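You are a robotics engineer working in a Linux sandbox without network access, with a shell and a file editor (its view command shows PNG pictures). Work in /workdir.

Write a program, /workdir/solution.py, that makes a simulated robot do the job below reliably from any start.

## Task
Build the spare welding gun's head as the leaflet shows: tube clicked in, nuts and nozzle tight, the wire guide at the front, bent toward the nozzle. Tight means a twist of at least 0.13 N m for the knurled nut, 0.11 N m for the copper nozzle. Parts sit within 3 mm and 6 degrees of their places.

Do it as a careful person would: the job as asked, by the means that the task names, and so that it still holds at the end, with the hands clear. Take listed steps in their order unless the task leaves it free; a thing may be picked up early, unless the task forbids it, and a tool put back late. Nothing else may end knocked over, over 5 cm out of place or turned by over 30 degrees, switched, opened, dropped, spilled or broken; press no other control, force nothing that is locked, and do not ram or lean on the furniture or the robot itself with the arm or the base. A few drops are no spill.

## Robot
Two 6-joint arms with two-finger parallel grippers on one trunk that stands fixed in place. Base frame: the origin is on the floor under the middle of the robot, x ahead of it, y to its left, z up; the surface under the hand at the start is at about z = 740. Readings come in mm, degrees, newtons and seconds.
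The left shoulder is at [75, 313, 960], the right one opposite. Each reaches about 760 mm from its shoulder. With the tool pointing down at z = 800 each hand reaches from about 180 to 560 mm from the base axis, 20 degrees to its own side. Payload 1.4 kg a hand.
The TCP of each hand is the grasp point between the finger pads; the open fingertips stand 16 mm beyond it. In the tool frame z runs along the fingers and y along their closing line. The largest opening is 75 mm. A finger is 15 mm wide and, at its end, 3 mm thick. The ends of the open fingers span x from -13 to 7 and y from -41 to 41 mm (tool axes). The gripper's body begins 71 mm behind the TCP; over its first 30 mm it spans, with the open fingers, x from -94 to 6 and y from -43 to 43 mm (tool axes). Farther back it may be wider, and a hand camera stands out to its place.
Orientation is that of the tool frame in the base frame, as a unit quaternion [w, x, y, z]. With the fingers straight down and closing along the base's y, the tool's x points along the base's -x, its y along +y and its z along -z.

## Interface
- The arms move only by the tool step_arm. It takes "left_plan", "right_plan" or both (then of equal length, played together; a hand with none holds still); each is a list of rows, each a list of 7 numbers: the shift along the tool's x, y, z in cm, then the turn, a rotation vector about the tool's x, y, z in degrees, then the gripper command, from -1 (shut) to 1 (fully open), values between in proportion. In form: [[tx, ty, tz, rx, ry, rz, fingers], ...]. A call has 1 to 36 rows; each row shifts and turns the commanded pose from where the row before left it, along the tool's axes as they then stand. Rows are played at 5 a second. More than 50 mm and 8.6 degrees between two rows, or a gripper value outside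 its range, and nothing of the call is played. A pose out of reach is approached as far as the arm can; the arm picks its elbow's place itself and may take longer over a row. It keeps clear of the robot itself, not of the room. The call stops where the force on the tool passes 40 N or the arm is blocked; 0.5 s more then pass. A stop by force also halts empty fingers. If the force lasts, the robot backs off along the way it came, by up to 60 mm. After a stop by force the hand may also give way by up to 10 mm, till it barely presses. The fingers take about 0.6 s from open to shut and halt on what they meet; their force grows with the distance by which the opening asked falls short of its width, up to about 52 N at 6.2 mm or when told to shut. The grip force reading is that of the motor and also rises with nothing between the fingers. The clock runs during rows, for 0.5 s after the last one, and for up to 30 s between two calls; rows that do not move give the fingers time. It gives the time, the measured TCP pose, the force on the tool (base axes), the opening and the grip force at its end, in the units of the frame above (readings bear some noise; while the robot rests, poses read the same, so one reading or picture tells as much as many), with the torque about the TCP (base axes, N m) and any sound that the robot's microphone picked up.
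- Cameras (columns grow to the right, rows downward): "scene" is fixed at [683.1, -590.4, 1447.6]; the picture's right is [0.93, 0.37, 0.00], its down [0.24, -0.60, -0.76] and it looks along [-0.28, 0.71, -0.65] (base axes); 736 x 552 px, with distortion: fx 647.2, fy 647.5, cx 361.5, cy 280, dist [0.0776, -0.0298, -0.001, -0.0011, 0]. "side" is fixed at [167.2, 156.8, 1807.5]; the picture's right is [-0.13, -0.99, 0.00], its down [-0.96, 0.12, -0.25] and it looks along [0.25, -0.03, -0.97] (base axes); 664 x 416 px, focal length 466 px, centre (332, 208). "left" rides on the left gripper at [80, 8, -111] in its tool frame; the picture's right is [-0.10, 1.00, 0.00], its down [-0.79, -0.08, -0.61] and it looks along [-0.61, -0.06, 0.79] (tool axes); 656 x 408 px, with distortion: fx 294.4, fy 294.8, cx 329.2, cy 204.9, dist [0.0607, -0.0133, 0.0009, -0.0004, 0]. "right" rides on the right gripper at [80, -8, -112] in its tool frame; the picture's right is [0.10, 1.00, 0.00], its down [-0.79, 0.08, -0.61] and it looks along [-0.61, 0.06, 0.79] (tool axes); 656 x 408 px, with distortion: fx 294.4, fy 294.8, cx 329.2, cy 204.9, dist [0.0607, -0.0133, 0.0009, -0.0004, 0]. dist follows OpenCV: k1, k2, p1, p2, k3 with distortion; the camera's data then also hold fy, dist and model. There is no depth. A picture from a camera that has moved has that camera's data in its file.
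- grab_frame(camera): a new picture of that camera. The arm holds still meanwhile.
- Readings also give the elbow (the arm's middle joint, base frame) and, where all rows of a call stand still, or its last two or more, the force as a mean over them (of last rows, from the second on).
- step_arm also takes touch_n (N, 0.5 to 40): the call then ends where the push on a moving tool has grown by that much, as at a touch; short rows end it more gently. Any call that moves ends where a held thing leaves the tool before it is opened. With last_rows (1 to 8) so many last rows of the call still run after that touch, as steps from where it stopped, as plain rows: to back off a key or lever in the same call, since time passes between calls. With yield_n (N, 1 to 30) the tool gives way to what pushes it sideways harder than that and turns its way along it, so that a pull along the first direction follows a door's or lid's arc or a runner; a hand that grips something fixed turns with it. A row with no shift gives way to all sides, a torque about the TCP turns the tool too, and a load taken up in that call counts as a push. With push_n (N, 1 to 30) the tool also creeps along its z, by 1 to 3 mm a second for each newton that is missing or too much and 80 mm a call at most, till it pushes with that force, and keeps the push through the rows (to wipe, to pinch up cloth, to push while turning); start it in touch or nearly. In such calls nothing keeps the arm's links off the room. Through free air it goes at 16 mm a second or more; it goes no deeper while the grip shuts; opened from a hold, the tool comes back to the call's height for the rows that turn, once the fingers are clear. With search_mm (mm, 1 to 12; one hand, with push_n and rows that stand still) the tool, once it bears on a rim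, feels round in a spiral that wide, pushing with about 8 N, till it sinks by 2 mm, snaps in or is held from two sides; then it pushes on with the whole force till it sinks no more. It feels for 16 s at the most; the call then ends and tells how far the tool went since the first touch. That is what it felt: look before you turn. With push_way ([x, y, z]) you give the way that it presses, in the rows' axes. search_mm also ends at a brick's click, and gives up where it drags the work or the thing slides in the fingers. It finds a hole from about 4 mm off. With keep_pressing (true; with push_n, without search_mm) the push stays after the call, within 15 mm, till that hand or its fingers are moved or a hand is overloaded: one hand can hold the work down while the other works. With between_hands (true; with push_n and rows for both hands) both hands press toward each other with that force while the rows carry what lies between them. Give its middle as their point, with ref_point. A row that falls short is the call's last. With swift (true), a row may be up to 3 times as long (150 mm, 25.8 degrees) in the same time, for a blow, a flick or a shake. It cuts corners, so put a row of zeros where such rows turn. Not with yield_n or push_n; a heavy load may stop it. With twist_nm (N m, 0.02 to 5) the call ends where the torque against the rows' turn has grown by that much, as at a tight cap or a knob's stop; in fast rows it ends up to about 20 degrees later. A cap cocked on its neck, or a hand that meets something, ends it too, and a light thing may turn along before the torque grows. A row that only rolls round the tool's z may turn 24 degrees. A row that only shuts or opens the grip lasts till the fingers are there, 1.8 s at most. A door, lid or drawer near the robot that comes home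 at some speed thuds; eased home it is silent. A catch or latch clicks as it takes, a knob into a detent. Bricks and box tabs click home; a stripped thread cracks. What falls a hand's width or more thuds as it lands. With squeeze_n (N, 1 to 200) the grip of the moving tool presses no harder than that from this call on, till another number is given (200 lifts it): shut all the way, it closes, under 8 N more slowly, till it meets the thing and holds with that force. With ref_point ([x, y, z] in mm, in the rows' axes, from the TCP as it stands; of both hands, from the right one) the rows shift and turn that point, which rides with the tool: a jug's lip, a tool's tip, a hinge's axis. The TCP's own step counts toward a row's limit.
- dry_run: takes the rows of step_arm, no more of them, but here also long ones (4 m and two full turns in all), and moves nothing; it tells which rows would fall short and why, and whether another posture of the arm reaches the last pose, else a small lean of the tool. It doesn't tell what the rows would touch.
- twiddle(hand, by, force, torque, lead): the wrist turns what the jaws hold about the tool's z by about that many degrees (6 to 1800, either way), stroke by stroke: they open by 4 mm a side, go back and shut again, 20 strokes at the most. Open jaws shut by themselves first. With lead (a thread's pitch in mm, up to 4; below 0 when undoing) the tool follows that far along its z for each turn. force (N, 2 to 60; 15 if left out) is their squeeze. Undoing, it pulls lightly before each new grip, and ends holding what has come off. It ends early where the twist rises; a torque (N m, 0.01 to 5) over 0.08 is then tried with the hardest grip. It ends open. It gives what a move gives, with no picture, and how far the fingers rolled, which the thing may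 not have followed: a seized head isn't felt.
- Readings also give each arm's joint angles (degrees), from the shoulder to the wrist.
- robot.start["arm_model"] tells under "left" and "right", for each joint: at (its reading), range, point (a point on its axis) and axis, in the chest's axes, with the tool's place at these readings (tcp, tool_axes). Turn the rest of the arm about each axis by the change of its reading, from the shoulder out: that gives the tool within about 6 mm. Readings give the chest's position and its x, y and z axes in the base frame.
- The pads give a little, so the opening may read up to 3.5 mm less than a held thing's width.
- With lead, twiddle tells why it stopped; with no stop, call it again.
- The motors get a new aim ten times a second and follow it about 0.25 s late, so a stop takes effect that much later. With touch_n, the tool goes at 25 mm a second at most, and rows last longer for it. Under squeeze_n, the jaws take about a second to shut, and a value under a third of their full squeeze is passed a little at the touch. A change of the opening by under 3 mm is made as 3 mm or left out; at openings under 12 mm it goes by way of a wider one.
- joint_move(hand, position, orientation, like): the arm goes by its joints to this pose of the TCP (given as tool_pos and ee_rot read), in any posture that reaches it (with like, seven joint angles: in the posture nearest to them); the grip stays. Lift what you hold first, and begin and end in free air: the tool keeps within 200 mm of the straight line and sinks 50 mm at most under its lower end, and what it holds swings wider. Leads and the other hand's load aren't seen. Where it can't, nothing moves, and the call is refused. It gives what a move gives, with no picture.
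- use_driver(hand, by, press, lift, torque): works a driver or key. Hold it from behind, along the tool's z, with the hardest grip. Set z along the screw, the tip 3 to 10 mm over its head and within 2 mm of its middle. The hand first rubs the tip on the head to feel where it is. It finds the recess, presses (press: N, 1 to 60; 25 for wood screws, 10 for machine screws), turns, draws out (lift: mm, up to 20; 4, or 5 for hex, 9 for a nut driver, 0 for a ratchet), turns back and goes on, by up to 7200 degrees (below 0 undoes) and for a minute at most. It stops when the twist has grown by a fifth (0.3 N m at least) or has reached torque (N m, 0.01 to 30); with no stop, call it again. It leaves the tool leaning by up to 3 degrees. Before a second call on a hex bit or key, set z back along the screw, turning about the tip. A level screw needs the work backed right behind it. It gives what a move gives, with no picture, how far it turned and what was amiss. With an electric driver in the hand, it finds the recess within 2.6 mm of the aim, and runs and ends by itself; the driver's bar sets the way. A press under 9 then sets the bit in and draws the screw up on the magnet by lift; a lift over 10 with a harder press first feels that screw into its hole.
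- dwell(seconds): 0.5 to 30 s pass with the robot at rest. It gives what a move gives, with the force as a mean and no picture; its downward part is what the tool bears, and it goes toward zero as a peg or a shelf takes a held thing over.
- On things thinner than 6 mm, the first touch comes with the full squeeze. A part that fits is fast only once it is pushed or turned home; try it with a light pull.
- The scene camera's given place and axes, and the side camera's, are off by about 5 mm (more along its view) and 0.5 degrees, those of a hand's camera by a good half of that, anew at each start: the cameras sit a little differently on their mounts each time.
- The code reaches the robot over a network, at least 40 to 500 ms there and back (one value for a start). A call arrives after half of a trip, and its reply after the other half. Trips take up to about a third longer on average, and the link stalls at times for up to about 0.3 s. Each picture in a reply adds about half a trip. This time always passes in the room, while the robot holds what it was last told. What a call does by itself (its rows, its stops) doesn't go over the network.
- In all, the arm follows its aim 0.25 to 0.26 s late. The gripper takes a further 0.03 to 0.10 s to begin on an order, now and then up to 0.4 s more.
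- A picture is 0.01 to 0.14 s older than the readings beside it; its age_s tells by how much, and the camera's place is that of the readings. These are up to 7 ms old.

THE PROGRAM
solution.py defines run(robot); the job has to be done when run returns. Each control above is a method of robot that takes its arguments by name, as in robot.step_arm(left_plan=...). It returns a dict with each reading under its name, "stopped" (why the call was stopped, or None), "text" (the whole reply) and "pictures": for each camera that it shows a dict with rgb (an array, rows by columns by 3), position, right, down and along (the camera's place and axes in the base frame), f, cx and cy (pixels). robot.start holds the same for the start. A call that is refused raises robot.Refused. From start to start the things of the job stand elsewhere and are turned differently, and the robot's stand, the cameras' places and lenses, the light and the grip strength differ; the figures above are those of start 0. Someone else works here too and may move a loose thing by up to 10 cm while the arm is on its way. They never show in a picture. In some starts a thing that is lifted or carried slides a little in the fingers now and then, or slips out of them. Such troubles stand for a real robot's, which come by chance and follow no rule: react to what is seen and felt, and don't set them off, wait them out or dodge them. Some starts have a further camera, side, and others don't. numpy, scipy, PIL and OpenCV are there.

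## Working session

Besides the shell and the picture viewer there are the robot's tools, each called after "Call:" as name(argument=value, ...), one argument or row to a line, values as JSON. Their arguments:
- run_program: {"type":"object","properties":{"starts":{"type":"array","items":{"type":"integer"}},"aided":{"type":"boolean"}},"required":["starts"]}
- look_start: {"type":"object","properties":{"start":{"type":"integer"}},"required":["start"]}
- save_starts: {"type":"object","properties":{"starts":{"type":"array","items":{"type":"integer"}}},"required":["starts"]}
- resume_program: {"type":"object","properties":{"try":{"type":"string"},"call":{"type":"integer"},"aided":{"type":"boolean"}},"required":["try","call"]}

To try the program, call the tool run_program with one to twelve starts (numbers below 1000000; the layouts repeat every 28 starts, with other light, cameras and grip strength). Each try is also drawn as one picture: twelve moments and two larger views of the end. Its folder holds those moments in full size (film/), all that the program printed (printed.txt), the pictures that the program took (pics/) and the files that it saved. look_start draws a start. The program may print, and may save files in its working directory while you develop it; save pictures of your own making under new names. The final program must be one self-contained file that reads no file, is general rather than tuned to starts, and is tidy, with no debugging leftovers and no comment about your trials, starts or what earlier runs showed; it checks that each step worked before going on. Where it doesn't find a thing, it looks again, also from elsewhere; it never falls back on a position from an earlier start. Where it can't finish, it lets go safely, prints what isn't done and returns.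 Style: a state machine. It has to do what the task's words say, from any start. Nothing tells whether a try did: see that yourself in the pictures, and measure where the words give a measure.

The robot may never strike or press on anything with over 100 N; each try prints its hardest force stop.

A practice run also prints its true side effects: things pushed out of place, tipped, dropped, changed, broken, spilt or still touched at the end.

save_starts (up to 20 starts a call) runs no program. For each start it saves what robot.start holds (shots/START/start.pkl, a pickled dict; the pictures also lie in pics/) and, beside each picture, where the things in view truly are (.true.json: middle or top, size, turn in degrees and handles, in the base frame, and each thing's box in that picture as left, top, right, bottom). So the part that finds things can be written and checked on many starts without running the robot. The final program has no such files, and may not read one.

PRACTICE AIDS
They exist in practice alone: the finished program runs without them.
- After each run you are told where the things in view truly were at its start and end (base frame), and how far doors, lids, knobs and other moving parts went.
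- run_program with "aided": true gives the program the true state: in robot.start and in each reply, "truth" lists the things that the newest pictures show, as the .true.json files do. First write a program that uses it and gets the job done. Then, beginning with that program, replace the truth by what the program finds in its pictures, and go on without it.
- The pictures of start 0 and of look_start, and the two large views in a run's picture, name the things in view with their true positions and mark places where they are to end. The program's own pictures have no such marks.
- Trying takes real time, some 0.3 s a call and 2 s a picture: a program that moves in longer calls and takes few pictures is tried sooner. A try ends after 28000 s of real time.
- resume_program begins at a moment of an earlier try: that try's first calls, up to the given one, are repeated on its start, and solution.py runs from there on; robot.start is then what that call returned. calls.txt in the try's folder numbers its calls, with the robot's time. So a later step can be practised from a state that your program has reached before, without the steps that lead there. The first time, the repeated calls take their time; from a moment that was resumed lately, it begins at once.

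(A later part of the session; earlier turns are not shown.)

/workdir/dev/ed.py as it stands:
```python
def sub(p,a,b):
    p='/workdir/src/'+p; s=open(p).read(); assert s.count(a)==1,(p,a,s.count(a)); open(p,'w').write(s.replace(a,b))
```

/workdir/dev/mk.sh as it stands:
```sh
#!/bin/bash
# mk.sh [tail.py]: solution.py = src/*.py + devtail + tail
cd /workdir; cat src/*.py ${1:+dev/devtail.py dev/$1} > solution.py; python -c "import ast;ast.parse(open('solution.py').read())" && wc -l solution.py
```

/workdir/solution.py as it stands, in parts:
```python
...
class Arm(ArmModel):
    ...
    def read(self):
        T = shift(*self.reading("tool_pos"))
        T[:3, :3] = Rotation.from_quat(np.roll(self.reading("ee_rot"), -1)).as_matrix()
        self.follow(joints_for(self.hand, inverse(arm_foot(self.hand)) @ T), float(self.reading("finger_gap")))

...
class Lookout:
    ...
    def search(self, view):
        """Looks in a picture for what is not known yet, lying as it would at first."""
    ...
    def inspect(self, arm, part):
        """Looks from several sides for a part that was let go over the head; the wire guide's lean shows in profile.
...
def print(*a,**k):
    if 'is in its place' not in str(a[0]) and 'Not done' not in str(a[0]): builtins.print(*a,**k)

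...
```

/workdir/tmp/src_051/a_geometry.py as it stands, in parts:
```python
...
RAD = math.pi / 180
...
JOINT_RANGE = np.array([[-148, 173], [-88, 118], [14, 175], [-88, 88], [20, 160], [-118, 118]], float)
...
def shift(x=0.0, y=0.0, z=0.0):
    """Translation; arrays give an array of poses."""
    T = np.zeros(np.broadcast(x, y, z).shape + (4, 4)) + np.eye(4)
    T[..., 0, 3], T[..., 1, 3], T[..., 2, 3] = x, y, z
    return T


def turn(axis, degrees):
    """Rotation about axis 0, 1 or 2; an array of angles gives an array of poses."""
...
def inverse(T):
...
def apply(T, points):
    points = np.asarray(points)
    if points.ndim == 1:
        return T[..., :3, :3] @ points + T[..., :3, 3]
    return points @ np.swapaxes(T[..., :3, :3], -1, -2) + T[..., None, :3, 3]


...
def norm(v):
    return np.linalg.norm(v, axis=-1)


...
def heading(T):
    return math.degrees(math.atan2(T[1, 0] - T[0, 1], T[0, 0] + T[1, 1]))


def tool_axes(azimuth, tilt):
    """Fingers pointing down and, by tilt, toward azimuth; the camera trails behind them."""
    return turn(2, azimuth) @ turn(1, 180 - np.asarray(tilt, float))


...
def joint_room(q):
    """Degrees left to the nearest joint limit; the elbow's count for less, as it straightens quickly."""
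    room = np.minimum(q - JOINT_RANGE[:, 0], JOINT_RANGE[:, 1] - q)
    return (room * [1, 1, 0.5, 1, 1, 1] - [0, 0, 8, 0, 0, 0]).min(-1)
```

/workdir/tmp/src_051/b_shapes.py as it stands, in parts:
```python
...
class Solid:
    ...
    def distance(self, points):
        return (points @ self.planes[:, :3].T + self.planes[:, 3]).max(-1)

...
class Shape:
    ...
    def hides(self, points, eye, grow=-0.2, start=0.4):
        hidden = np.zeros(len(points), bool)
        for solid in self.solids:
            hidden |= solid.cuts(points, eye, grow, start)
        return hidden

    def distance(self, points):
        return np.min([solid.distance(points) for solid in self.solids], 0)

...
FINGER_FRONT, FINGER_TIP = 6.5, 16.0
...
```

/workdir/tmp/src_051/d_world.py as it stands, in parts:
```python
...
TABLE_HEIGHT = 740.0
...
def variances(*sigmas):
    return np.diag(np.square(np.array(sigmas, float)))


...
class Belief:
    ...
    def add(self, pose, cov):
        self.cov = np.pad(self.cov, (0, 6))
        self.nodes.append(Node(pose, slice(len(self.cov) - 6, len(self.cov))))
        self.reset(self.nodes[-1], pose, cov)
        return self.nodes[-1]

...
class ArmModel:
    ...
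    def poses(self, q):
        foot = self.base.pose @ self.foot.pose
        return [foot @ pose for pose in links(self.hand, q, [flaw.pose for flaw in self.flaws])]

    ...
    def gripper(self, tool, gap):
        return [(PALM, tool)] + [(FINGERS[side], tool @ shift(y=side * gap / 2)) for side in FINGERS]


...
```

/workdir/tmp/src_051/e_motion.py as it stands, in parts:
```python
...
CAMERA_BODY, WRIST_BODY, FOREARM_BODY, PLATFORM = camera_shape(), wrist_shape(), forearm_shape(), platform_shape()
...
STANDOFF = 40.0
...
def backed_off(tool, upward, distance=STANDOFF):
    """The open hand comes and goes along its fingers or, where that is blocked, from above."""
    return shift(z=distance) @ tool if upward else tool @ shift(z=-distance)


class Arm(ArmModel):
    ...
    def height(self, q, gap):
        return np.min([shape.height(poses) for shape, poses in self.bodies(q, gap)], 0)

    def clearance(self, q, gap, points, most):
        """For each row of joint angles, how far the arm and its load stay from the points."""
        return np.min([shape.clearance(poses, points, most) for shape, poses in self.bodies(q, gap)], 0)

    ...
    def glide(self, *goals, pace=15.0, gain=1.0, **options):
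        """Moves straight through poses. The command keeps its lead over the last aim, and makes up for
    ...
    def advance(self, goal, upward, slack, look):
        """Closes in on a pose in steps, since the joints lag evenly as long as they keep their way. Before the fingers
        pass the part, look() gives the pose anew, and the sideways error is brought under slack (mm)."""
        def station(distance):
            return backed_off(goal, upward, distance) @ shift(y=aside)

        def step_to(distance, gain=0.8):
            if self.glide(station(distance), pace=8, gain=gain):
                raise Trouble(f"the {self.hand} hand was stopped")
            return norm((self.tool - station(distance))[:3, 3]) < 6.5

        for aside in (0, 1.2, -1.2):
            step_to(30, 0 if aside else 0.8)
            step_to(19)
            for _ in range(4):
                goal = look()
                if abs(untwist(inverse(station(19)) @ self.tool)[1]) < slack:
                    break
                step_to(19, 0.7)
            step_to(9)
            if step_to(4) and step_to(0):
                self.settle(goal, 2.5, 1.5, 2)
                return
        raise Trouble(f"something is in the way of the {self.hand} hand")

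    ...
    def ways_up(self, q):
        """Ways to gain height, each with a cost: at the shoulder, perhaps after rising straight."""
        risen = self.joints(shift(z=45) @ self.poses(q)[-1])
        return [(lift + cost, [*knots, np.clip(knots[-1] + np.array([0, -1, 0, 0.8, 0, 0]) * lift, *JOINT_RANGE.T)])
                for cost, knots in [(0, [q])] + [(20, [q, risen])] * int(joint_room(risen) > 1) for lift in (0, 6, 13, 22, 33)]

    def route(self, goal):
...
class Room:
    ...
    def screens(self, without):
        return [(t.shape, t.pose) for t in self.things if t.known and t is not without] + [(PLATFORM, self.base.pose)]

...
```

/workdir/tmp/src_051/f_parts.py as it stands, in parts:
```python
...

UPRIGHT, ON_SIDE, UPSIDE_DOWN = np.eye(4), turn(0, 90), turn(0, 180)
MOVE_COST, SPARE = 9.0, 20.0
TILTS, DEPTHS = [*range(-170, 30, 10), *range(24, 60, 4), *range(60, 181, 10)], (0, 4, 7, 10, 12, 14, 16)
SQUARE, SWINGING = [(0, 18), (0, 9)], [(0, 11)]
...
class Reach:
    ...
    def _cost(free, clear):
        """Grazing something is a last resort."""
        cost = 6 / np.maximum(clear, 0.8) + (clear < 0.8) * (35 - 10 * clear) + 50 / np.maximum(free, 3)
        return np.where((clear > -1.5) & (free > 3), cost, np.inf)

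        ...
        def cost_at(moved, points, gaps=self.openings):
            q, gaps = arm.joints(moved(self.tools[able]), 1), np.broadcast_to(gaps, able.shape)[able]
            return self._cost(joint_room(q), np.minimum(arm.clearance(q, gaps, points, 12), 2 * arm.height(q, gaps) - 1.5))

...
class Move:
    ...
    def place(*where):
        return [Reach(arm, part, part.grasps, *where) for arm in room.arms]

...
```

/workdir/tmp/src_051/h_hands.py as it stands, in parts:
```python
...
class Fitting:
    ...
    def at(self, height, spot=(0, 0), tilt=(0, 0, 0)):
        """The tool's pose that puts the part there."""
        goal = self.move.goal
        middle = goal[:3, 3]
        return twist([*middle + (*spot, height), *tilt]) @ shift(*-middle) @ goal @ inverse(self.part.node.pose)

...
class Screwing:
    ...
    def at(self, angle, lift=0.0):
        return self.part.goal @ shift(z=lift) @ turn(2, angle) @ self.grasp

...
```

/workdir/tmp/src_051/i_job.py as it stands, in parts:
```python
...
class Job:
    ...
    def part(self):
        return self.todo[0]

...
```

```bash
cd /workdir; cat src/i_job.py; cat dev/devtail.py dev/full.py
```

```text
# ---------------------------------------------------------------------------------------------
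# The state machine
# ---------------------------------------------------------------------------------------------

MOST_TROUBLES = 12


class Job:
    """Each state is a method that does one step and gives the next state."""

    def __init__(self, robot):
        self.room = Room(robot)
        self.lookout = Lookout(self.room)
        self.todo = list(self.lookout.parts)
        self.arm = self.move = self.last = self.failed = None
        self.troubles, self.confirmed = 0, False

    @property
    def part(self):
        return self.todo[0]

    def run(self, state):
        while state:
            try:
                self.last, state = state, state()
            except Trouble as trouble:
                print(f"Trouble: {trouble}.")
                self.failed, self.troubles = state, self.troubles + 1
                state = self.recover if self.troubles <= MOST_TROUBLES else self.give_up

    def survey(self):
        for arm in self.room.arms[::-1]:
            self.lookout.survey(arm)
        return self.next_part

    def next_part(self):
        self.troubles = 0
        return self.plan if self.todo else self.finish

    def find(self):
        last = self.part.pose
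        self.lookout.seek(self.part)
        self.confirmed = norm((self.part.pose - last)[:3, 3]) < 10
        return self.plan

    def plan(self):
        if not self.part.known:
            return self.find
        stops = table_stops(self.room, self.part, self.lookout.ground, self.part.rests[:3])
        if self.part.kind == "wire":
            stops += list(self.lookout.block.pose @ shift(*TUBE_IN_BLOCK) @ turn(2, np.arange(0, 360, 20)))
        self.move = next_move(self.room, self.part, stops)
        self.arm = self.move.arm
        return self.approach

    def approach(self):
        """Goes near the part and makes sure that it is still there, unless a second look has just confirmed that."""
        move, arm, part = self.move, self.arm, self.part
        planned, confirmed, self.confirmed = part.pose, self.confirmed, False
        arm.opening = move.opening
        arm.travel(arm.joints(backed_off(planned @ move.approach, move.in_upward)))
        view = self.room.view(arm)
        expected = view.showing(part) >= 25
        if part not in self.lookout.refresh(view) and expected:
            if not confirmed:
                part.known = False
                raise Trouble(f"the {part.name} is not where it was")
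            self.lookout.put(part, planned, 2, 3)
        return self.take

    def nudge(self):
        """Shifts a part that neither hand can take where it lies."""
        self.arm, start, end = best_push(self.room, self.part, self.troubles)
        arm = self.arm
        arm.opening = 0.0
        arm.travel(arm.joints(backed_off(start, True)))
        self.lookout.measure_head(self.room.view(arm))
        arm.glide(backed_off(start, True, 10), pace=8)
        arm.settle(start, 3, 1.5, 3)
        arm.glide(end, pace=5, gain=0)
        arm.glide(backed_off(arm.tool, True), gain=0)
        return self.find

    def take(self):
        move, arm, part = self.move, self.arm, self.part
        arm.advance(part.pose @ move.approach, move.in_upward, np.clip((move.opening - move.width) / 6, 0.6, 2),
                    lambda: self.lookout.glance(arm, part) @ move.approach)
        off = untwist(inverse(part.pose @ move.approach) @ arm.tool) * [1, 0, 1, 0, 1, 0]
        arm.shut(30 if part.kind == "plate" else 200)
        if abs(arm.gap - move.width + 1.5) > 3.5 or arm.gap < 0.5:
            raise Trouble(f"the {part.name} is not between the fingers")
        lift = max(move.lift, part.over_head * (part.goal[2, 3] + part.rise + 5 - part.pose[2, 3])) + 12
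        arm.take_on(part, move.grasp @ twist(off))
        if not part.raised(part.pose):
            arm.draw_out()
        lifted = shift(z=lift) @ arm.tool
        arm.glide(lifted)
        arm.settle(lifted, 8, 6, 2)
        return self.fit if move.stop is None else self.set_down if move.to_table else self.stand_up

    def let_go(self, opening, upward):
        arm = self.arm
        arm.unload()
        arm.opening = opening
        arm.glide(backed_off(arm.tool, upward))

    def set_down(self):
        """Leaves the part on the table, to be taken anew."""
        arm, part = self.arm, self.part
        stop = self.move.goal if self.move.to_table else resting_place(self.room, arm, self.lookout.ground)

        def at(height):
            return shift(z=height) @ stop @ inverse(part.node.pose)

        arm.travel(arm.joints(at(30)))
        self.lookout.sight(arm)
        for height in (14, 6, -1):
            arm.glide(at(height), pace=5, gain=0.8)
        arm.settle(at(0), 5, 1.5, 1)
        self.let_go(self.move.release, self.move.out_upward or not self.move.to_table)
        self.lookout.put(part, stop, 3, 4)
        return self.plan

    def leave_here(self):
        """Lowers a part that cannot be carried on until it touches, and lets go."""
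        arm, part = self.arm, self.part
        arm.glide(shift(z=-part.shape.height(part.pose)) @ arm.tool, pace=5, touch_n=15)
        self.let_go(self.move.release, True)
        return self.find

    def stand_up(self):
        """Leaves the wire guide in the block, where it can be taken by any of its sides."""
        fitting = Fitting(self.lookout, self.move)
        self.arm.travel(self.arm.joints(fitting.at(self.part.rise + 20)))
        fitting.enter(self.part.rise, 5.5, 1.6)
        fitting.lower(0)
        self.let_go(self.move.release, self.move.out_upward)
        self.lookout.put(self.part, self.move.goal, 2, 5)
        return self.plan

    def fit(self):
        fitting = Fitting(self.lookout, self.move)
        self.arm.travel(self.arm.joints(fitting.at(self.part.rise + 20)))
        self.lookout.sight(self.arm)
        if not fitting.feasible():
            return self.set_down
        fitting.run()
        return self.release

    def release(self):
        self.part.fast = self.part.kind not in TIGHT
        self.let_go(self.move.release, self.move.out_upward)
        return self.check

    def screw(self):
        screwing = Screwing(self.room, self.part)
        arm = self.arm = screwing.arm
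        arm.opening = screwing.opening
        arm.travel(arm.joints(backed_off(screwing.at(screwing.arc), screwing.upward)))

        def look():
            self.lookout.measure_head(self.room.view(arm))
            return screwing.at(screwing.arc)

        arm.advance(look(), screwing.upward, 2, look)
        screwing.run()
        self.part.fast = True
        arm.opening = screwing.opening
        arm.glide(backed_off(arm.tool, screwing.upward))
        return self.check

    def check(self):
        """Sees whether the part sits in its place, or ready to be screwed down."""
        part, last = self.part, None
        loose_thread = part.kind in TIGHT and not part.fast
        for off in self.lookout.inspect(self.arm, part):
            if norm(off[:2]) < 2.5 and norm(off[3:] * [1, 1, 0.3]) < 4.5 and off[2] < (part.rise if loose_thread else 2.5):
                break
            last = part.pose
        else:
            part.known, part.fast = last is not None, part.loose_fit
            if part.known:
                self.lookout.put(part, last, 1, 2)
            raise Trouble(f"the {part.name} does not sit in its place")
        if loose_thread:
            return self.screw
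        if not part.fast:
            raise Trouble(f"the {part.name} is not fast")
        self.room.belief.reset(part.node, part.goal, variances(0.4, 0.4, 0.3, 0.3, 0.3, 1.0))
        part.fitted = True
        print(f"The {part.name} is in its place.")
        self.todo.pop(0)
        return self.next_part

    def recover(self):
        """Frees the hand and goes on from what is still true."""
        arm = self.arm
        if arm is None:
            return self.survey
        arm.resync()
        arm.still(3)
        if not arm.load and arm.gap > 1.5:
            arm.opening = min(max(arm.gap + 10, arm.opening), FULL_GAP)
        part, before = self.part, arm.tool
        mouth = part.goal[2, 3] + part.rise
        rise = mouth + 15 - part.pose[2, 3] if arm.load and part.over_head else 30
        arm.glide(shift(z=max(rise, 10)) @ before, pace=8, gain=0)
        if arm.load and self.failed == self.fit and part.over_head and part.pose[2, 3] < mouth:
            arm.glide(before, pace=8, gain=0)
            return self.release
        if arm.load and self.failed == self.fit and self.troubles % 2:
            return self.fit
        if self.failed in (self.take, self.fit, self.stand_up) or self.failed == self.approach and part.known:
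            part.grasps.avoid(self.move.index)
        if arm.load:
            return self.leave_here if self.failed == self.set_down and part.shape.height(part.pose) < 75 else self.set_down
        if self.failed == self.take:
            part.known &= part.over_head
        if part.over_head:
            return self.plan if self.failed == self.check else self.check
        if self.failed == self.plan:
            return self.nudge if self.last == self.find else self.find
        return self.plan

    def give_up(self):
        for part in self.todo:
            print(f"Not done: {part.name}.")
        for way in (self.set_down, self.leave_here):
            if self.arm and self.arm.load:
                with contextlib.suppress(Trouble):
                    way()
        return self.finish

    def finish(self):
        for arm in self.room.arms:
            try:
                arm.park()
            except Trouble as trouble:
                print(f"Trouble: {trouble}.")
        return None


def run(robot):
    job = Job(robot)
    job.run(job.survey)

# ---- development only
import pickle, time, os
np.set_printoptions(precision=2,suppress=True,linewidth=200)
DEV=dict(calls=0,views=[],t0=time.time())
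_call=Room.call
def _count(self,name,**kw):
    DEV['calls']+=1; r=_call(self,name,**kw); self.readings.pop('pictures',None)
    LOG.append(dict(call=DEV['calls'],name=name,kw={k:v for k,v in kw.items() if 'plan' not in k},text=r['text'],q=[a.q for a in self.arms],cmd=[a.command for a in self.arms],tool=[a.tool for a in self.arms]))
    if r.get('stopped'): say(f"   [{DEV['calls']}] stopped:",r['stopped'].replace('; the commanded pose is now the measured one',' (c=m)'))
    for line in r['text'].split('\n'):
        if 'out of reach' in line: say(f"   [{DEV['calls']}] !!",line[-110:])
        if any(w in line.lower() for w in ('sound','click','thud','crack','heard','microphone')): say(f"   [{DEV['calls']}] !!",line)
    return r
Room.call=_count
_view=Room.view
def _keep(self,arm):
    reply=self.call("grab_frame",camera=arm.hand); data=reply["pictures"][arm.hand]
    DEV['views'].append(dict(data=data,hand=arm.hand,call=DEV['calls'],readings=dict(self.readings),fits=[]))
    return View(data,arm,self)
Room.view=_keep
_accepts=View.accepts
def _logm(self,thing,m,least):
    ok=_accepts(self,thing,m,least); d=untwist(inverse(inverse(self.arm.camera)@thing.pose)@m.pose)
    DEV['views'][-1]['fits'].append((thing.name,m.pose,ok,m.quality,self.colour_share(thing.shape,m.pose),0,m.samples,d))
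    return ok
View.accepts=_logm
def fits(names=None):
    v=DEV['views'][-1]; return f"v{len(DEV['views'])-1} "+'; '.join(f"{f[0][:4]}{'' if f[2] else ' FAIL'} q{f[3]:.2f} c{f[4]:.2f} n{f[6]}" for f in v['fits'] if names is None or f[0] in names)
def checkpoint(job,name):
    robot=job.room.robot; job.room.robot=None
    pickle.dump((job,DEV['calls']),open(f'ck_{name}.pkl','wb')); job.room.robot=robot
    say(f"== checkpoint {name} call {DEV['calls']} t={job.room.readings['t']} real={time.time()-DEV['t0']:.0f}")
def restore(robot,path):
    import sys
    class U(pickle.Unpickler):
        def find_class(self,m,n): return globals()[n] if n in globals() and isinstance(globals()[n],type) and not m.startswith(('numpy','scipy','builtins')) else super().find_class(m,n)
    job,DEV['calls']=U(open(path,'rb')).load(); job.room.robot=robot; return job
def dump(): pickle.dump(DEV['views'],open('views.pkl','wb')); pickle.dump(LOG,open('log.pkl','wb'))
def _register():
    import sys,types
    m=types.ModuleType('soldev'); sys.modules['soldev']=m
    for n,c in list(globals().items()):
        if isinstance(c,type) and c.__module__==Room.__module__ and c is not Room: c.__module__='soldev'; setattr(m,n,c)
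    Room.__module__='soldev'; m.Room=Room
_register()


LOG=[]
TRACE=open('trace.txt','w')
def say(*a): print(*a,file=TRACE,flush=True)
def f1(v): return '['+' '.join(f'{x:.1f}' for x in v)+']'
def tru(room,name,near=None):
    T=[t for t in room.readings.get('truth',[]) if t['name']==name]
    if near is not None and T: T=[min(T,key=lambda t:norm(np.array(t['centre'][:2])-near))]
    return ' | '.join(f"{t['centre']} yaw {t['yaw']} tilt {t['tilt']} z {t['foot_top_z']}" for t in T)
def _note(self,tag,height=0):
    arm=self.arm; goal=self.move.goal; d=untwist(self.part.pose@inverse(goal)); lead=arm.poses(arm.command)[-1][:3,3]-arm.tool[:3,3]
    say(f"  [{DEV['calls']}] {tag:6s} off {f1(self.offset-[0,0,height])} rot {f1(d[3:])} lead {f1(lead)} F {f1(arm.reading('wrist_force'))}",
        (fits([self.part.name])+' '+tru(arm.room,self.part.name,apply(inverse(arm.room.base.pose),self.part.pose[:3,3])[:2])) if tag=='hover' else '')
import sys as _sys
_slide=Fitting.slide
def _logsl(self,*st,**o):
    _slide(self,*st,**o); _note(self,_sys._getframe(1).f_code.co_name[:6],st[-1][0])
Fitting.slide=_logsl
_hover=Fitting.hover
def _logh(self,mouth,*a):
    c=DEV['calls']
    try: _hover(self,mouth,*a)
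    finally: _note(self,'hover',mouth); DEV['h']=DEV['calls']-c
Fitting.hover=_logh
_confirm=Lookout.confirm
def _logc(self,part,rests):
    n=len(DEV['views']); p0=part.middle; r=_confirm(self,part,rests)
    say(f"  [{DEV['calls']}] confirm {r} v{n}..{len(DEV['views'])-1} from {f1(p0)} to {f1(part.middle)} lean {lean(part.pose):.0f}",' | '.join(' '.join(f"q{f[3]:.2f}{'' if f[2] else 'X'}" for f in v['fits'] if f[0]==part.name) for v in DEV['views'][n:])); return r
Lookout.confirm=_logc
_push=best_push
def best_push(room,part,seed):
    arm,s,e=_push(room,part,seed); say(f"  push {arm.hand} from {f1(s[:3,3])} by {f1((e-s)[:3,3])} tilt {180-lean(s):.0f}"); return arm,s,e
_stroke=Screwing.stroke
def _logs(self,torque):
    c=DEV['calls']; r=_stroke(self,torque); a=self.arm
    say(f"  [{DEV['calls']}] stroke {torque} -> {r[0]:.0f} {r[1]} calls {DEV['calls']-c} gap {a.gap} M {a.reading('moment')[2]} F {f1(a.reading('wrist_force'))} off {f1((a.tool-self.at(self.angle))[:3,3])}"); return r
Screwing.stroke=_logs
_sinit=Screwing.__init__
def _logi(self,room,part):
    _sinit(self,room,part); say(f"  screwing {self.arm.hand} arc {self.arc} tilt {180-lean(self.grasp):.0f} tip {FINGERS[1].height(self.grasp):.1f}")
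Screwing.__init__=_logi
_inspect=Lookout.inspect
def _login(self,arm,part):
    for off in _inspect(self,arm,part):
        say('  inspect',f1(off),'v%d q%.2f c%.2f'%(len(DEV['views'])-1,*DEV['views'][-1]['fits'][-1][3:5]),tru(self.room,part.name,apply(inverse(self.room.base.pose),part.goal[:3,3])[:2])); yield off
Lookout.inspect=_login
def drive(job,state,until=None):
    "Job.run with a trace and checkpoints"
    room=job.room; line=[]
    try:
        while state:
            name=state.__name__; n=11-len(job.todo)
            if name=='next_part' or name=='screw':
                checkpoint(job,f"{n}{'s'*(name=='screw')}")
            if until and until(job,name): break
            say(f"[{DEV['calls']}] t={room.readings['t']:.0f} {name.upper()} {job.part.name if job.todo else ''}")
            try:
                job.last,state=state,state()
                if name=='plan' and state.__name__=='approach':
                    m=job.move; say(f"  {m.arm.hand} width {m.width} open {m.opening:.0f} tilt {180-lean(job.part.pose@m.approach):.0f}->{180-lean(m.goal@m.grasp):.0f} tcp {f1(m.grasp[:3,3])} {'FIT' if m.stop is None else 'STAGE '+f1(m.stop[:2,3])} at {f1(job.part.pose[:3,3])} lean {lean(job.part.pose):.0f}")
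                if name=='approach': say('  ',fits())
                if name=='survey': say('  unknown:',[t.name for t in room.things if not t.known and t.name!='stand'])
            except Trouble as trouble:
                print(f"[{DEV['calls']}] Trouble in {name}: {trouble}."); say(f"[{DEV['calls']}] TROUBLE {trouble}",fits() if DEV['views'] else '')
                job.failed=state; job.troubles+=1; state=job.recover if job.troubles<=DEV.get('most',MOST_TROUBLES) else job.give_up
    finally:
        dump(); print(f"end: calls {DEV['calls']} t={room.readings['t']} real={time.time()-DEV['t0']:.0f} todo {len(job.todo)}")

_play=Arm.play
_press=Arm.press
def _logp(self,point,forces):
    t0=self.tool
    def play(*a,**k):
        r=_play(self,*a,**k); d=untwist(self.tool@inverse(t0)); say(f"  [{DEV['calls']}] press moved {f1(apply(self.tool@inverse(t0),point)-point)} rot {f1(d[3:])} dq {f1(self.command-self.q)} F {f1(self.reading('wrist_force'))} gap {self.gap}"); return r
    self.play=play
    try: return _press(self,point,forces)
    finally: del self.play
Arm.press=_logp
_doubt=ArmModel.doubt
def _logd(self): say(f"  [{DEV['calls']}] DOUBT",fits()); _doubt(self)
ArmModel.doubt=_logd

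_adv=Arm.advance
def _loga(self,goal,upward,slack,look):
    def lk():
        g=look(); say(f"  [{DEV['calls']}] glance tool-in-goal {f1(untwist(inverse(g)@self.tool))} goal moved {f1((g-goal)[:3,3])}",fits()[-60:]); return g
    return _adv(self,goal,upward,slack,lk)
Arm.advance=_loga

import builtins
def print(*a,**k):
    if 'is in its place' not in str(a[0]) and 'Not done' not in str(a[0]): builtins.print(*a,**k)

def freshen(job):
    new={p.name:p for p in parts_in_order()}
    for t in job.room.things:
        if t.name in new: t.shape=new[t.name].shape
        t.shiny=any(s.colour in('grey','brass') for s in t.shape.solids)
    return job
def which(robot,run):
    for d in __import__('glob').glob(f'/workdir/runs/{run:03d}_start*'):
        for c in __import__('glob').glob(d+'/ck_*.pkl'):
            try: job=restore(robot,c)
            except Exception: continue
            if abs(job.room.readings['t']-robot.start['t'])<3 and norm(np.array(job.room.readings['left_tool_pos'])-robot.start['left_tool_pos'])+norm(np.array(job.room.readings['right_tool_pos'])-robot.start['right_tool_pos'])<8:
                print('restored',c); return freshen(job)
DEV['most']=9
def run(robot):
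    job=Job(robot); drive(job,job.survey)
```

```bash
cd /workdir; dev/mk.sh; python - <<'E'
import ast,re,collections
src=open('solution.py').read(); t=ast.parse(src)
names=collections.Counter(re.findall(r'[A-Za-z_][A-Za-z_0-9]*',src))
print('once:',[n for n,c in names.items() if c==1 and (n.isupper() or re.search(r'(def|class) '+n+r'\b',src) or re.search(r'self\.'+n+r'\b',src))])
# unused locals / args
for f in ast.walk(t):
    if isinstance(f,ast.FunctionDef):
        st={n.id for n in ast.walk(f) if isinstance(n,ast.Name) and isinstance(n.ctx,ast.Store)}|{a.arg for a in f.args.args}
        ld={n.id for n in ast.walk(f) if isinstance(n,ast.Name) and isinstance(n.ctx,ast.Load)}
        u=st-ld-{'_','self'}
        if u: print('unused',f.name,u)
st={n.attr for n in ast.walk(t) if isinstance(n,ast.Attribute) and isinstance(n.ctx,ast.Store)}
ld={n.attr for n in ast.walk(t) if isinstance(n,ast.Attribute) and isinstance(n.ctx,ast.Load)}
print('attrs never read',st-ld)
L=src.split('\n'); print('longest',max(map(len,L)),sum(len(l)>120 for l in L),sum(len(l)>130 for l in L))
print([ (i,l) for i,l in enumerate(L) if re.search(r'\b(open\(|pickle|truth|trial|debug|TODO|earlier|practice)',l)])
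print([ (i,l.strip()) for i,l in enumerate(L) if 'print(' in l])
E
python -m pyflakes solution.py 2>&1 | head; awk 'length>120{print FILENAME": "FNR": "length}' src/*.py
```

```text
2259 solution.py
once: ['INTER_CUBIC', 'BORDER_REPLICATE', 'LINE_8', 'MORPH_CLOSE', 'CC_STAT_AREA', 'TM_CCORR', 'N']
attrs never read set()
longest 137 26 4
[]
[(2040, 'print(f"Trouble: {trouble}.")'), (2204, 'print(f"The {part.name} is in its place.")'), (2240, 'print(f"Not done: {part.name}.")'), (2252, 'print(f"Trouble: {trouble}.")')]
python3.13: No module named pyflakes
src/d_world.py: 76: 124
src/d_world.py: 251: 121
src/d_world.py: 253: 122
src/e_motion.py: 45: 124
src/e_motion.py: 94: 122
src/e_motion.py: 214: 127
src/e_motion.py: 286: 122
src/e_motion.py: 287: 125
src/f_parts.py: 32: 126
src/f_parts.py: 45: 129
src/f_parts.py: 87: 121
src/f_parts.py: 103: 127
src/f_parts.py: 106: 130
src/f_parts.py: 112: 131
src/f_parts.py: 152: 123
src/f_parts.py: 156: 127
src/f_parts.py: 193: 121
src/f_parts.py: 205: 131
src/f_parts.py: 249: 123
src/f_parts.py: 255: 125
src/f_parts.py: 265: 133
src/h_hands.py: 52: 130
src/h_hands.py: 215: 125
src/h_hands.py: 231: 137
src/i_job.py: 179: 123
src/i_job.py: 218: 123
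```

```bash
cd /workdir; grep -n -B12 -A14 "did not get to its goal" runs/051_start116/trace.txt | cut -c1-220
```

```text
150-[258] t=596 CHECK knurled nut
151-  inspect [-0.0 -0.1 -0.4 -0.3 0.2 -0.0] v57 q0.69 c0.98 
152-== checkpoint 6 call 259 t=596.0 real=1222
153-[259] t=596 NEXT_PART knurled nut
154-[259] t=596 PLAN knurled nut
155-  left width 20 open 38 tilt 30->30 tcp [6.1 1.6 29.9] FIT at [-128.7 -126.6 -0.0] lean 0
156-[259] t=596 APPROACH knurled nut
157-   v58 gun q0.71 c0.67 n65; knur q0.87 c0.97 n34
158-[261] t=616 TAKE knurled nut
159-  [264] glance tool-in-goal [-0.7 -1.5 -20.8 -0.1 -0.1 0.2] goal moved [0.0 -0.0 0.0] v59 gun q0.77 c0.83 n57; knur q0.87 c0.98 n41
160-[269] t=625 FIT knurled nut
161-   [270] !! ar as the arm can: row 11 (row 11: joint 4 at its end (1 is at the shoulder); short by 6.0 mm and 1.0 degrees)
162:[271] TROUBLE the left arm did not get to its goal v59 gun q0.77 c0.83 n57; knur q0.87 c0.98 n41
163-[271] t=630 RECOVER knurled nut
164-[274] t=635 FIT knurled nut
165-  [282] hover  off [-0.1 -0.5 4.8] rot [-0.0 0.2 -0.1] lead [0.1 0.0 -1.6] F [0.4 -0.4 1.3] v63 knur q0.81 c1.00 n64; knur q0.81 c0.99 n31 
166-  [283] land   off [0.3 -0.7 -0.1] rot [-0.0 0.2 -0.1] lead [-0.2 0.3 -1.7] F [0.5 0.2 0.1] 
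167-  [284] start_ off [-0.5 1.8 16.4] rot [2.7 0.9 -12.1] lead [0.1 -0.9 -17.8] F [-2.7 -2.9 8.4] 
168-  [285] start_ off [-0.9 0.6 -6.0] rot [0.6 0.6 -11.9] lead [0.7 -0.6 4.3] F [-0.1 0.6 -3.3] 
169-[285] t=654 RELEASE knurled nut
170-[286] t=656 CHECK knurled nut
171-  inspect [0.1 -0.1 0.6 0.1 0.1 0.0] v64 q0.81 c0.96 
172-== checkpoint 6s call 287 t=656.4 real=1329
173-[287] t=656 SCREW knurled nut
174-  screwing left arc 135.0 tilt 10 tip 12.0
175-  [292] glance tool-in-goal [0.5 -0.2 -18.6 0.0 -0.1 -0.2] goal moved [0.0 0.0 0.0]  q0.87 c0.76 n32; coll q0.89 c0.58 n20; focu q0.88 c0.39 n20
176-  [297] stroke 0.1 -> 135 False calls 2 gap 18.1 M 0.09 F [0.2 -0.2 2.1] off [0.6 -0.1 0.1]
```

```bash
cd /workdir/dev; cp ../solution.py ../tmp/sol_before_wrap.py; python - <<'E'
from ed import sub
import inspect; print(inspect.getsource(sub))
E
cd /workdir; for s in "d_world.py 76 251 253" "e_motion.py 45 94 214 286 287" "f_parts.py 32 45 87 103 106 112 152 156 193 205 249 255 265" "h_hands.py 52 215 231" "i_job.py 179 218"; do set -- $s; f=$1; shift; for n in $@; do sed -n ${n}p src/$f; done; done
```

```text
def sub(p,a,b):
    p='/workdir/src/'+p; s=open(p).read(); assert s.count(a)==1,(p,a,s.count(a)); open(p,'w').write(s.replace(a,b))

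            self.flaws.append(belief.add(np.eye(4), variances(0.7, 0.4, 1.2, *np.where(np.arange(3) == axis, sigma, 0.15))))
        maps = coloured, np.maximum(free, coloured), free * (1 - np.maximum(self.colours["wood"], self.colours["brass"]))
        _, _, stats, centres = cv2.connectedComponentsWithStats(cv2.morphologyEx(blobs, cv2.MORPH_CLOSE, np.ones((3, 3))))
        bodies = self.gripper(poses[-1], gap) + [(CAMERA_BODY, poses[-1]), (WRIST_BODY, poses[3]), (FOREARM_BODY, poses[2])]
        effort = np.maximum(norm(moves[:, :3, 3]) / pace, Rotation.from_matrix(moves[:, :3, :3]).magnitude() / RAD / spin)
                for cost, knots in [(0, [q])] + [(20, [q, risen])] * int(joint_room(risen) > 1) for lift in (0, 6, 13, 22, 33)]
        ends = [(shape, apply(inverse(pose), eyes), apply(inverse(pose), point)) for shape, pose in self.screens(without)]
        return np.any([shape.hides(eyes, point, 8, 0) for shape, eyes, point in ends if shape.distance(point[None]) > 30], 0)
                     for point, azimuths, width, cost in holds for azimuth in azimuths for tilt in TILTS for depth in DEPTHS])
    hands = tool_axes(0, tilts) @ shift(-FINGER_FRONT * np.minimum(tilts / 45, 1), 0, np.maximum(tilts - 45, 0) / 6 - FINGER_TIP)
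    for name, colour, height in (("collimator lens", "green", 12), ("focus lens", "blue", 12), ("seal frame", "dark", 9),
    walls = [(apply(turn(2, side), (12, -2 * way, 9)), (side + 90 * way,), 3.5, 8) for side in (0, 90, 180) for way in (-1, 1)]
                 [((0, -30, 6), (90, 270), 17.7, 0), ((0, 0, 6), (90, 270), 27.5, 1), ((0, -15.7, 6), (0, 180), 58.9, 2)] + walls,
                [((0, 0, z), (0, 90, 180, 270), width, cost) for z, width, cost in ((32, 13, 0), (8, 8, SPARE), (58, 5.6, SPARE))],
            return self._cost(joint_room(q), np.minimum(arm.clearance(q, gaps, points, 12), 2 * arm.height(q, gaps) - 1.5))
        outs = np.array([np.maximum(*(cost_at(lambda T: backed_off(T, upward, d), with_part) for d in (18, STANDOFF))) + upward
        ways = [[(i, ends[k], *divmod(k, len(part.grasps.costs)))] + ways[ends[k]] if totals[i, k] < togo[i] else ways[i]
    places = [place(part.pose, 22 * part.raised(part.pose), SKEWED if long else SQUARE), place(part.goal, part.rise, SQUARE, True)]
    middle, easy, rng = part.middle * [1, 1, 0], apply(room.base.pose, (330, 0, TABLE_HEIGHT)), np.random.default_rng(seed)
        costs = 0.2 * norm(middle + np.outer(lengths, way) - easy) - gaps - 0.1 * lengths - 30 * topples + rng.uniform(0, 10)
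                if joint_room(q).min() > 4 and min(arm.clearance(q, 0, others, 5).min(), arm.clearance(q[:2], 0, skin, 5).min()) > 3:
            self.arm.glide(*(self.at(mouth + z, s) for z, s in ((10, spot), (10, side), (8, spot), (4, spot))), pace=6, gain=gain)
                choices.append((worst.min() + 40 / steps, arm, reach, steps, *np.unravel_index(worst.argmin(), worst.shape)))
        self.angle = angle + heading(inverse(self.at(angle) @ inverse(self.grasp)) @ self.arm.tool @ inverse(self.grasp)) * bool(stopped)
            if norm(off[:2]) < 2.5 and norm(off[3:] * [1, 1, 0.3]) < 4.5 and off[2] < (part.rise if loose_thread else 2.5):
            return self.leave_here if self.failed == self.set_down and part.shape.height(part.pose) < 75 else self.set_down
```

```bash
cd /workdir/dev; python - <<'E'
from ed import sub
sub('d_world.py','''            self.flaws.append(belief.add(np.eye(4), variances(0.7, 0.4, 1.2, *np.where(np.arange(3) == axis, sigma, 0.15))))
''','''            turns = np.where(np.arange(3) == axis, sigma, 0.15)
            self.flaws.append(belief.add(np.eye(4), variances(0.7, 0.4, 1.2, *turns)))
''')
sub('d_world.py','''        maps = coloured, np.maximum(free, coloured), free * (1 - np.maximum(self.colours["wood"], self.colours["brass"]))
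''','''        foreign = free * (1 - np.maximum(self.colours["wood"], self.colours["brass"]))
        maps = coloured, np.maximum(free, coloured), foreign
''')
sub('d_world.py','''        _, _, stats, centres = cv2.connectedComponentsWithStats(cv2.morphologyEx(blobs, cv2.MORPH_CLOSE, np.ones((3, 3))))
''','''        blobs = cv2.morphologyEx(blobs, cv2.MORPH_CLOSE, np.ones((3, 3)))
        _, _, stats, centres = cv2.connectedComponentsWithStats(blobs)
''')
sub('e_motion.py','''        bodies = self.gripper(poses[-1], gap) + [(CAMERA_BODY, poses[-1]), (WRIST_BODY, poses[3]), (FOREARM_BODY, poses[2])]
''','''        bodies = self.gripper(poses[-1], gap)
        bodies += [(CAMERA_BODY, poses[-1]), (WRIST_BODY, poses[3]), (FOREARM_BODY, poses[2])]
''')
sub('e_motion.py','''        effort = np.maximum(norm(moves[:, :3, 3]) / pace, Rotation.from_matrix(moves[:, :3, :3]).magnitude() / RAD / spin)
''','''        turns = Rotation.from_matrix(moves[:, :3, :3]).magnitude() / RAD
        effort = np.maximum(norm(moves[:, :3, 3]) / pace, turns / spin)
''')
sub('e_motion.py','''        return [(lift + cost, [*knots, np.clip(knots[-1] + np.array([0, -1, 0, 0.8, 0, 0]) * lift, *JOINT_RANGE.T)])
                for cost, knots in [(0, [q])] + [(20, [q, risen])] * int(joint_room(risen) > 1) for lift in (0, 6, 13, 22, 33)]
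''','''        starts = [(0, [q])] + [(20, [q, risen])] * int(joint_room(risen) > 1)
        upward, limits = np.array([0, -1, 0, 0.8, 0, 0]), JOINT_RANGE + [2, -2]
        return [(lift + cost, [*knots, np.clip(knots[-1] + upward * lift, *limits.T)])
                for cost, knots in starts for lift in (0, 6, 13, 22, 33)]
''')
sub('e_motion.py','''        ends = [(shape, apply(inverse(pose), eyes), apply(inverse(pose), point)) for shape, pose in self.screens(without)]
        return np.any([shape.hides(eyes, point, 8, 0) for shape, eyes, point in ends if shape.distance(point[None]) > 30], 0)
''','''        hidden = np.zeros(len(eyes), bool)
        for shape, pose in self.screens(without):
            spot = apply(inverse(pose), point)
            if shape.distance(spot[None]) > 30:
                hidden |= shape.hides(apply(inverse(pose), eyes), spot, 8, 0)
        return hidden
''')
sub('f_parts.py','''                     for point, azimuths, width, cost in holds for azimuth in azimuths for tilt in TILTS for depth in DEPTHS])
''','''                     for point, azimuths, width, cost in holds
                     for azimuth in azimuths for tilt in TILTS for depth in DEPTHS])
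''')
sub('f_parts.py','''    hands = tool_axes(0, tilts) @ shift(-FINGER_FRONT * np.minimum(tilts / 45, 1), 0, np.maximum(tilts - 45, 0) / 6 - FINGER_TIP)
''','''    hands = tool_axes(0, tilts) @ shift(x=-FINGER_FRONT * np.minimum(tilts / 45, 1),
                                        z=np.maximum(tilts - 45, 0) / 6 - FINGER_TIP)
''')
sub('f_parts.py','''    for name, colour, height in (("collimator lens", "green", 12), ("focus lens", "blue", 12), ("seal frame", "dark", 9),
                                 ("cover glass", "red", 12), ("front plate", "grey", 12)):
''','''    for name, colour, height in PLATES:
''')
sub('f_parts.py','''UPRIGHT, ON_SIDE, UPSIDE_DOWN = np.eye(4), turn(0, 90), turn(0, 180)
''','''PLATES = (("collimator lens", "green", 12), ("focus lens", "blue", 12), ("seal frame", "dark", 9),
          ("cover glass", "red", 12), ("front plate", "grey", 12))
UPRIGHT, ON_SIDE, UPSIDE_DOWN = np.eye(4), turn(0, 90), turn(0, 180)
''')
sub('f_parts.py','''(side + 90 * way,), 3.5, 8) for side in (0, 90, 180) for way in (-1, 1)]
''','''(side + 90 * way,), 3.5, 8)
             for side in (0, 90, 180) for way in (-1, 1)]
''')
sub('f_parts.py','''((0, 0, 6), (90, 270), 27.5, 1), ((0, -15.7, 6), (0, 180), 58.9, 2)] + walls,
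''','''((0, 0, 6), (90, 270), 27.5, 1),
                  ((0, -15.7, 6), (0, 180), 58.9, 2)] + walls,
''')
sub('f_parts.py','''(0, 90, 180, 270), width, cost) for z, width, cost in''','''(0, 90, 180, 270), width, cost)
                 for z, width, cost in''')
sub('f_parts.py','''            return self._cost(joint_room(q), np.minimum(arm.clearance(q, gaps, points, 12), 2 * arm.height(q, gaps) - 1.5))
''','''            clear = np.minimum(arm.clearance(q, gaps, points, 12), 2 * arm.height(q, gaps) - 1.5)
            return self._cost(joint_room(q), clear)
''')
sub('f_parts.py','''        outs = np.array([np.maximum(*(cost_at(lambda T: backed_off(T, upward, d), with_part) for d in (18, STANDOFF))) + upward
                         for upward in (False, True)])
''','''        outs = np.array([[cost_at(lambda T: backed_off(T, upward, far), with_part) + upward for far in (18, STANDOFF)]
                         for upward in (False, True)]).max(1)
''')
sub('f_parts.py','''        ways = [[(i, ends[k], *divmod(k, len(part.grasps.costs)))] + ways[ends[k]] if totals[i, k] < togo[i] else ways[i]
                for i, k in enumerate(totals.argmin(1))]
''','''        ways = [[(i, ends[k], *divmod(k, len(part.grasps.costs)))] + ways[ends[k]]
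                if totals[i, k] < togo[i] else ways[i] for i, k in enumerate(totals.argmin(1))]
''')
sub('f_parts.py','''SKEWED if long else SQUARE), place(part.goal''','''SKEWED if long else SQUARE),
              place(part.goal''')
sub('f_parts.py','''    middle, easy, rng = part.middle * [1, 1, 0], apply(room.base.pose, (330, 0, TABLE_HEIGHT)), np.random.default_rng(seed)
''','''    middle, easy = part.middle * [1, 1, 0], apply(room.base.pose, (330, 0, TABLE_HEIGHT))
    rng = np.random.default_rng(seed)
''')
sub('f_parts.py','''        costs = 0.2 * norm(middle + np.outer(lengths, way) - easy) - gaps - 0.1 * lengths - 30 * topples + rng.uniform(0, 10)
''','''        remote = norm(middle + np.outer(lengths, way) - easy)
        costs = 0.2 * remote - gaps - 0.1 * lengths - 30 * topples + rng.uniform(0, 10)
''')
sub('f_parts.py','''                if joint_room(q).min() > 4 and min(arm.clearance(q, 0, others, 5).min(), arm.clearance(q[:2], 0, skin, 5).min()) > 3:
''','''                if (joint_room(q).min() > 4 and arm.clearance(q, 0, others, 5).min() > 3
                        and arm.clearance(q[:2], 0, skin, 5).min() > 3):
''')
sub('h_hands.py','''        for _ in range(4):
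            self.arm.glide(*(self.at(mouth + z, s) for z, s in ((10, spot), (10, side), (8, spot), (4, spot))), pace=6, gain=gain)
''','''        stations = (mouth + 10, spot), (mouth + 10, side), (mouth + 8, spot), (mouth + 4, spot)
        for _ in range(4):
            self.arm.glide(*(self.at(*station) for station in stations), pace=6, gain=gain)
''')
sub('h_hands.py','''                choices.append((worst.min() + 40 / steps, arm, reach, steps, *np.unravel_index(worst.argmin(), worst.shape)))
''','''                best = np.unravel_index(worst.argmin(), worst.shape)
                choices.append((worst[best] + 40 / steps, arm, reach, steps, *best))
''')
sub('h_hands.py','''        self.angle = angle + heading(inverse(self.at(angle) @ inverse(self.grasp)) @ self.arm.tool @ inverse(self.grasp)) * bool(stopped)
''','''        short = heading(self.grasp @ inverse(self.at(angle)) @ self.arm.tool @ inverse(self.grasp)) if stopped else 0
        self.angle = angle + short
''')
sub('i_job.py','''        for off in self.lookout.inspect(self.arm, part):
            if norm(off[:2]) < 2.5 and norm(off[3:] * [1, 1, 0.3]) < 4.5 and off[2] < (part.rise if loose_thread else 2.5):
''','''        highest = part.rise if loose_thread else 2.5
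        for off in self.lookout.inspect(self.arm, part):
            if norm(off[:2]) < 2.5 and norm(off[3:] * [1, 1, 0.3]) < 4.5 and off[2] < highest:
''')
sub('i_job.py','''            return self.leave_here if self.failed == self.set_down and part.shape.height(part.pose) < 75 else self.set_down
''','''            low = part.shape.height(part.pose) < 75
            return self.leave_here if self.failed == self.set_down and low else self.set_down
''')
E
cd /workdir; awk 'length>120{print FILENAME": "FNR": "length}' src/*.py; dev/mk.sh; cat dev/mock.py | head -80
```

```text
2286 solution.py
exec(open('/workdir/dev/lib.py').read())
os.chdir('/workdir/tmp'); exec(open('/workdir/dev/devtail.py').read().replace("open('trace.txt','w')","open(f'trace{sys.argv[1]}.txt','w')").replace('_register()\n\n','\n'))
def checkpoint(*a): pass
def dump(): pass
class Mock:
    class Refused(Exception): pass
    def __init__(s,st):
        s.start=start(st); s.r={k:v for k,v in s.start.items() if k!='pictures'}; s.T={}; s.t=0; s.turned=0
        for h in HANDS:
            T=shift(*s.r[h+'_tool_pos']); T[:3,:3]=Rotation.from_quat(np.roll(s.r[h+'_ee_rot'],-1)).as_matrix(); s.T[h]=T
    def joint_move(s,**kw): return dict(s.r)
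    def step_arm(s,**kw):
        h='left' if 'left_plan' in kw else 'right'; rows=np.array(kw[h+'_plan']); T=s.T[h]; stop=None; text=''; job=s.job
        assert 1<=len(rows)<=36 and (norm(rows[:,:3])<=5).all() and (norm(rows[:,3:6])<=8.6).all(), rows
        if 'twist_nm' in kw:
            s.turned+=1
            if s.turned>2: rows=rows[:1]; stop='the torque grew'
        elif not job.todo or job.part.kind not in TIGHT or job.arm.load: s.turned=0
        for r in rows: T=T@twist(r[:6]*[10,10,10,1,1,1])
        s.T[h]=T; s.t+=len(rows)*.2+.9; gap=(rows[-1,6]+1)/2*75
        if gap<1: gap=(job.move.width if s.state!='screw' else 20)-1
        s.r.update({h+'_tool_pos':T[:3,3],h+'_ee_rot':np.roll(Rotation.from_matrix(T[:3,:3]).as_quat(),1),h+'_finger_gap':gap,'t':s.t,'stopped':stop,'text':text})
        return dict(s.r)
class FV:
    def showing(s,p): return 100
Room.view=lambda self,arm: DEV['views'].append(dict(fits=[])) or FV()
Lookout.glance=lambda self,arm,part: part.pose
Lookout.refresh=lambda self,v: self.parts
Lookout.measure_head=lambda self,v: None
Lookout.sight=lambda self,arm: True
def _insp(self,arm,part): part.node.pose=part.goal; yield np.zeros(6)
Lookout.inspect=_insp
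_note=lambda *a: None
Arm.press=lambda self,p,f: True

for st in map(int,sys.argv[1:]):
    m=Mock(st); job=m.job=true_job(st,m); say('=====',st)
    def until(job,name): m.state=name; return False
    import io,contextlib
    b=io.StringIO()
    with contextlib.redirect_stdout(b): drive(job,job.next_part,until)
    print(st,[l for l in b.getvalue().split('\n') if l and 'is in its place' not in l],flush=True)
```

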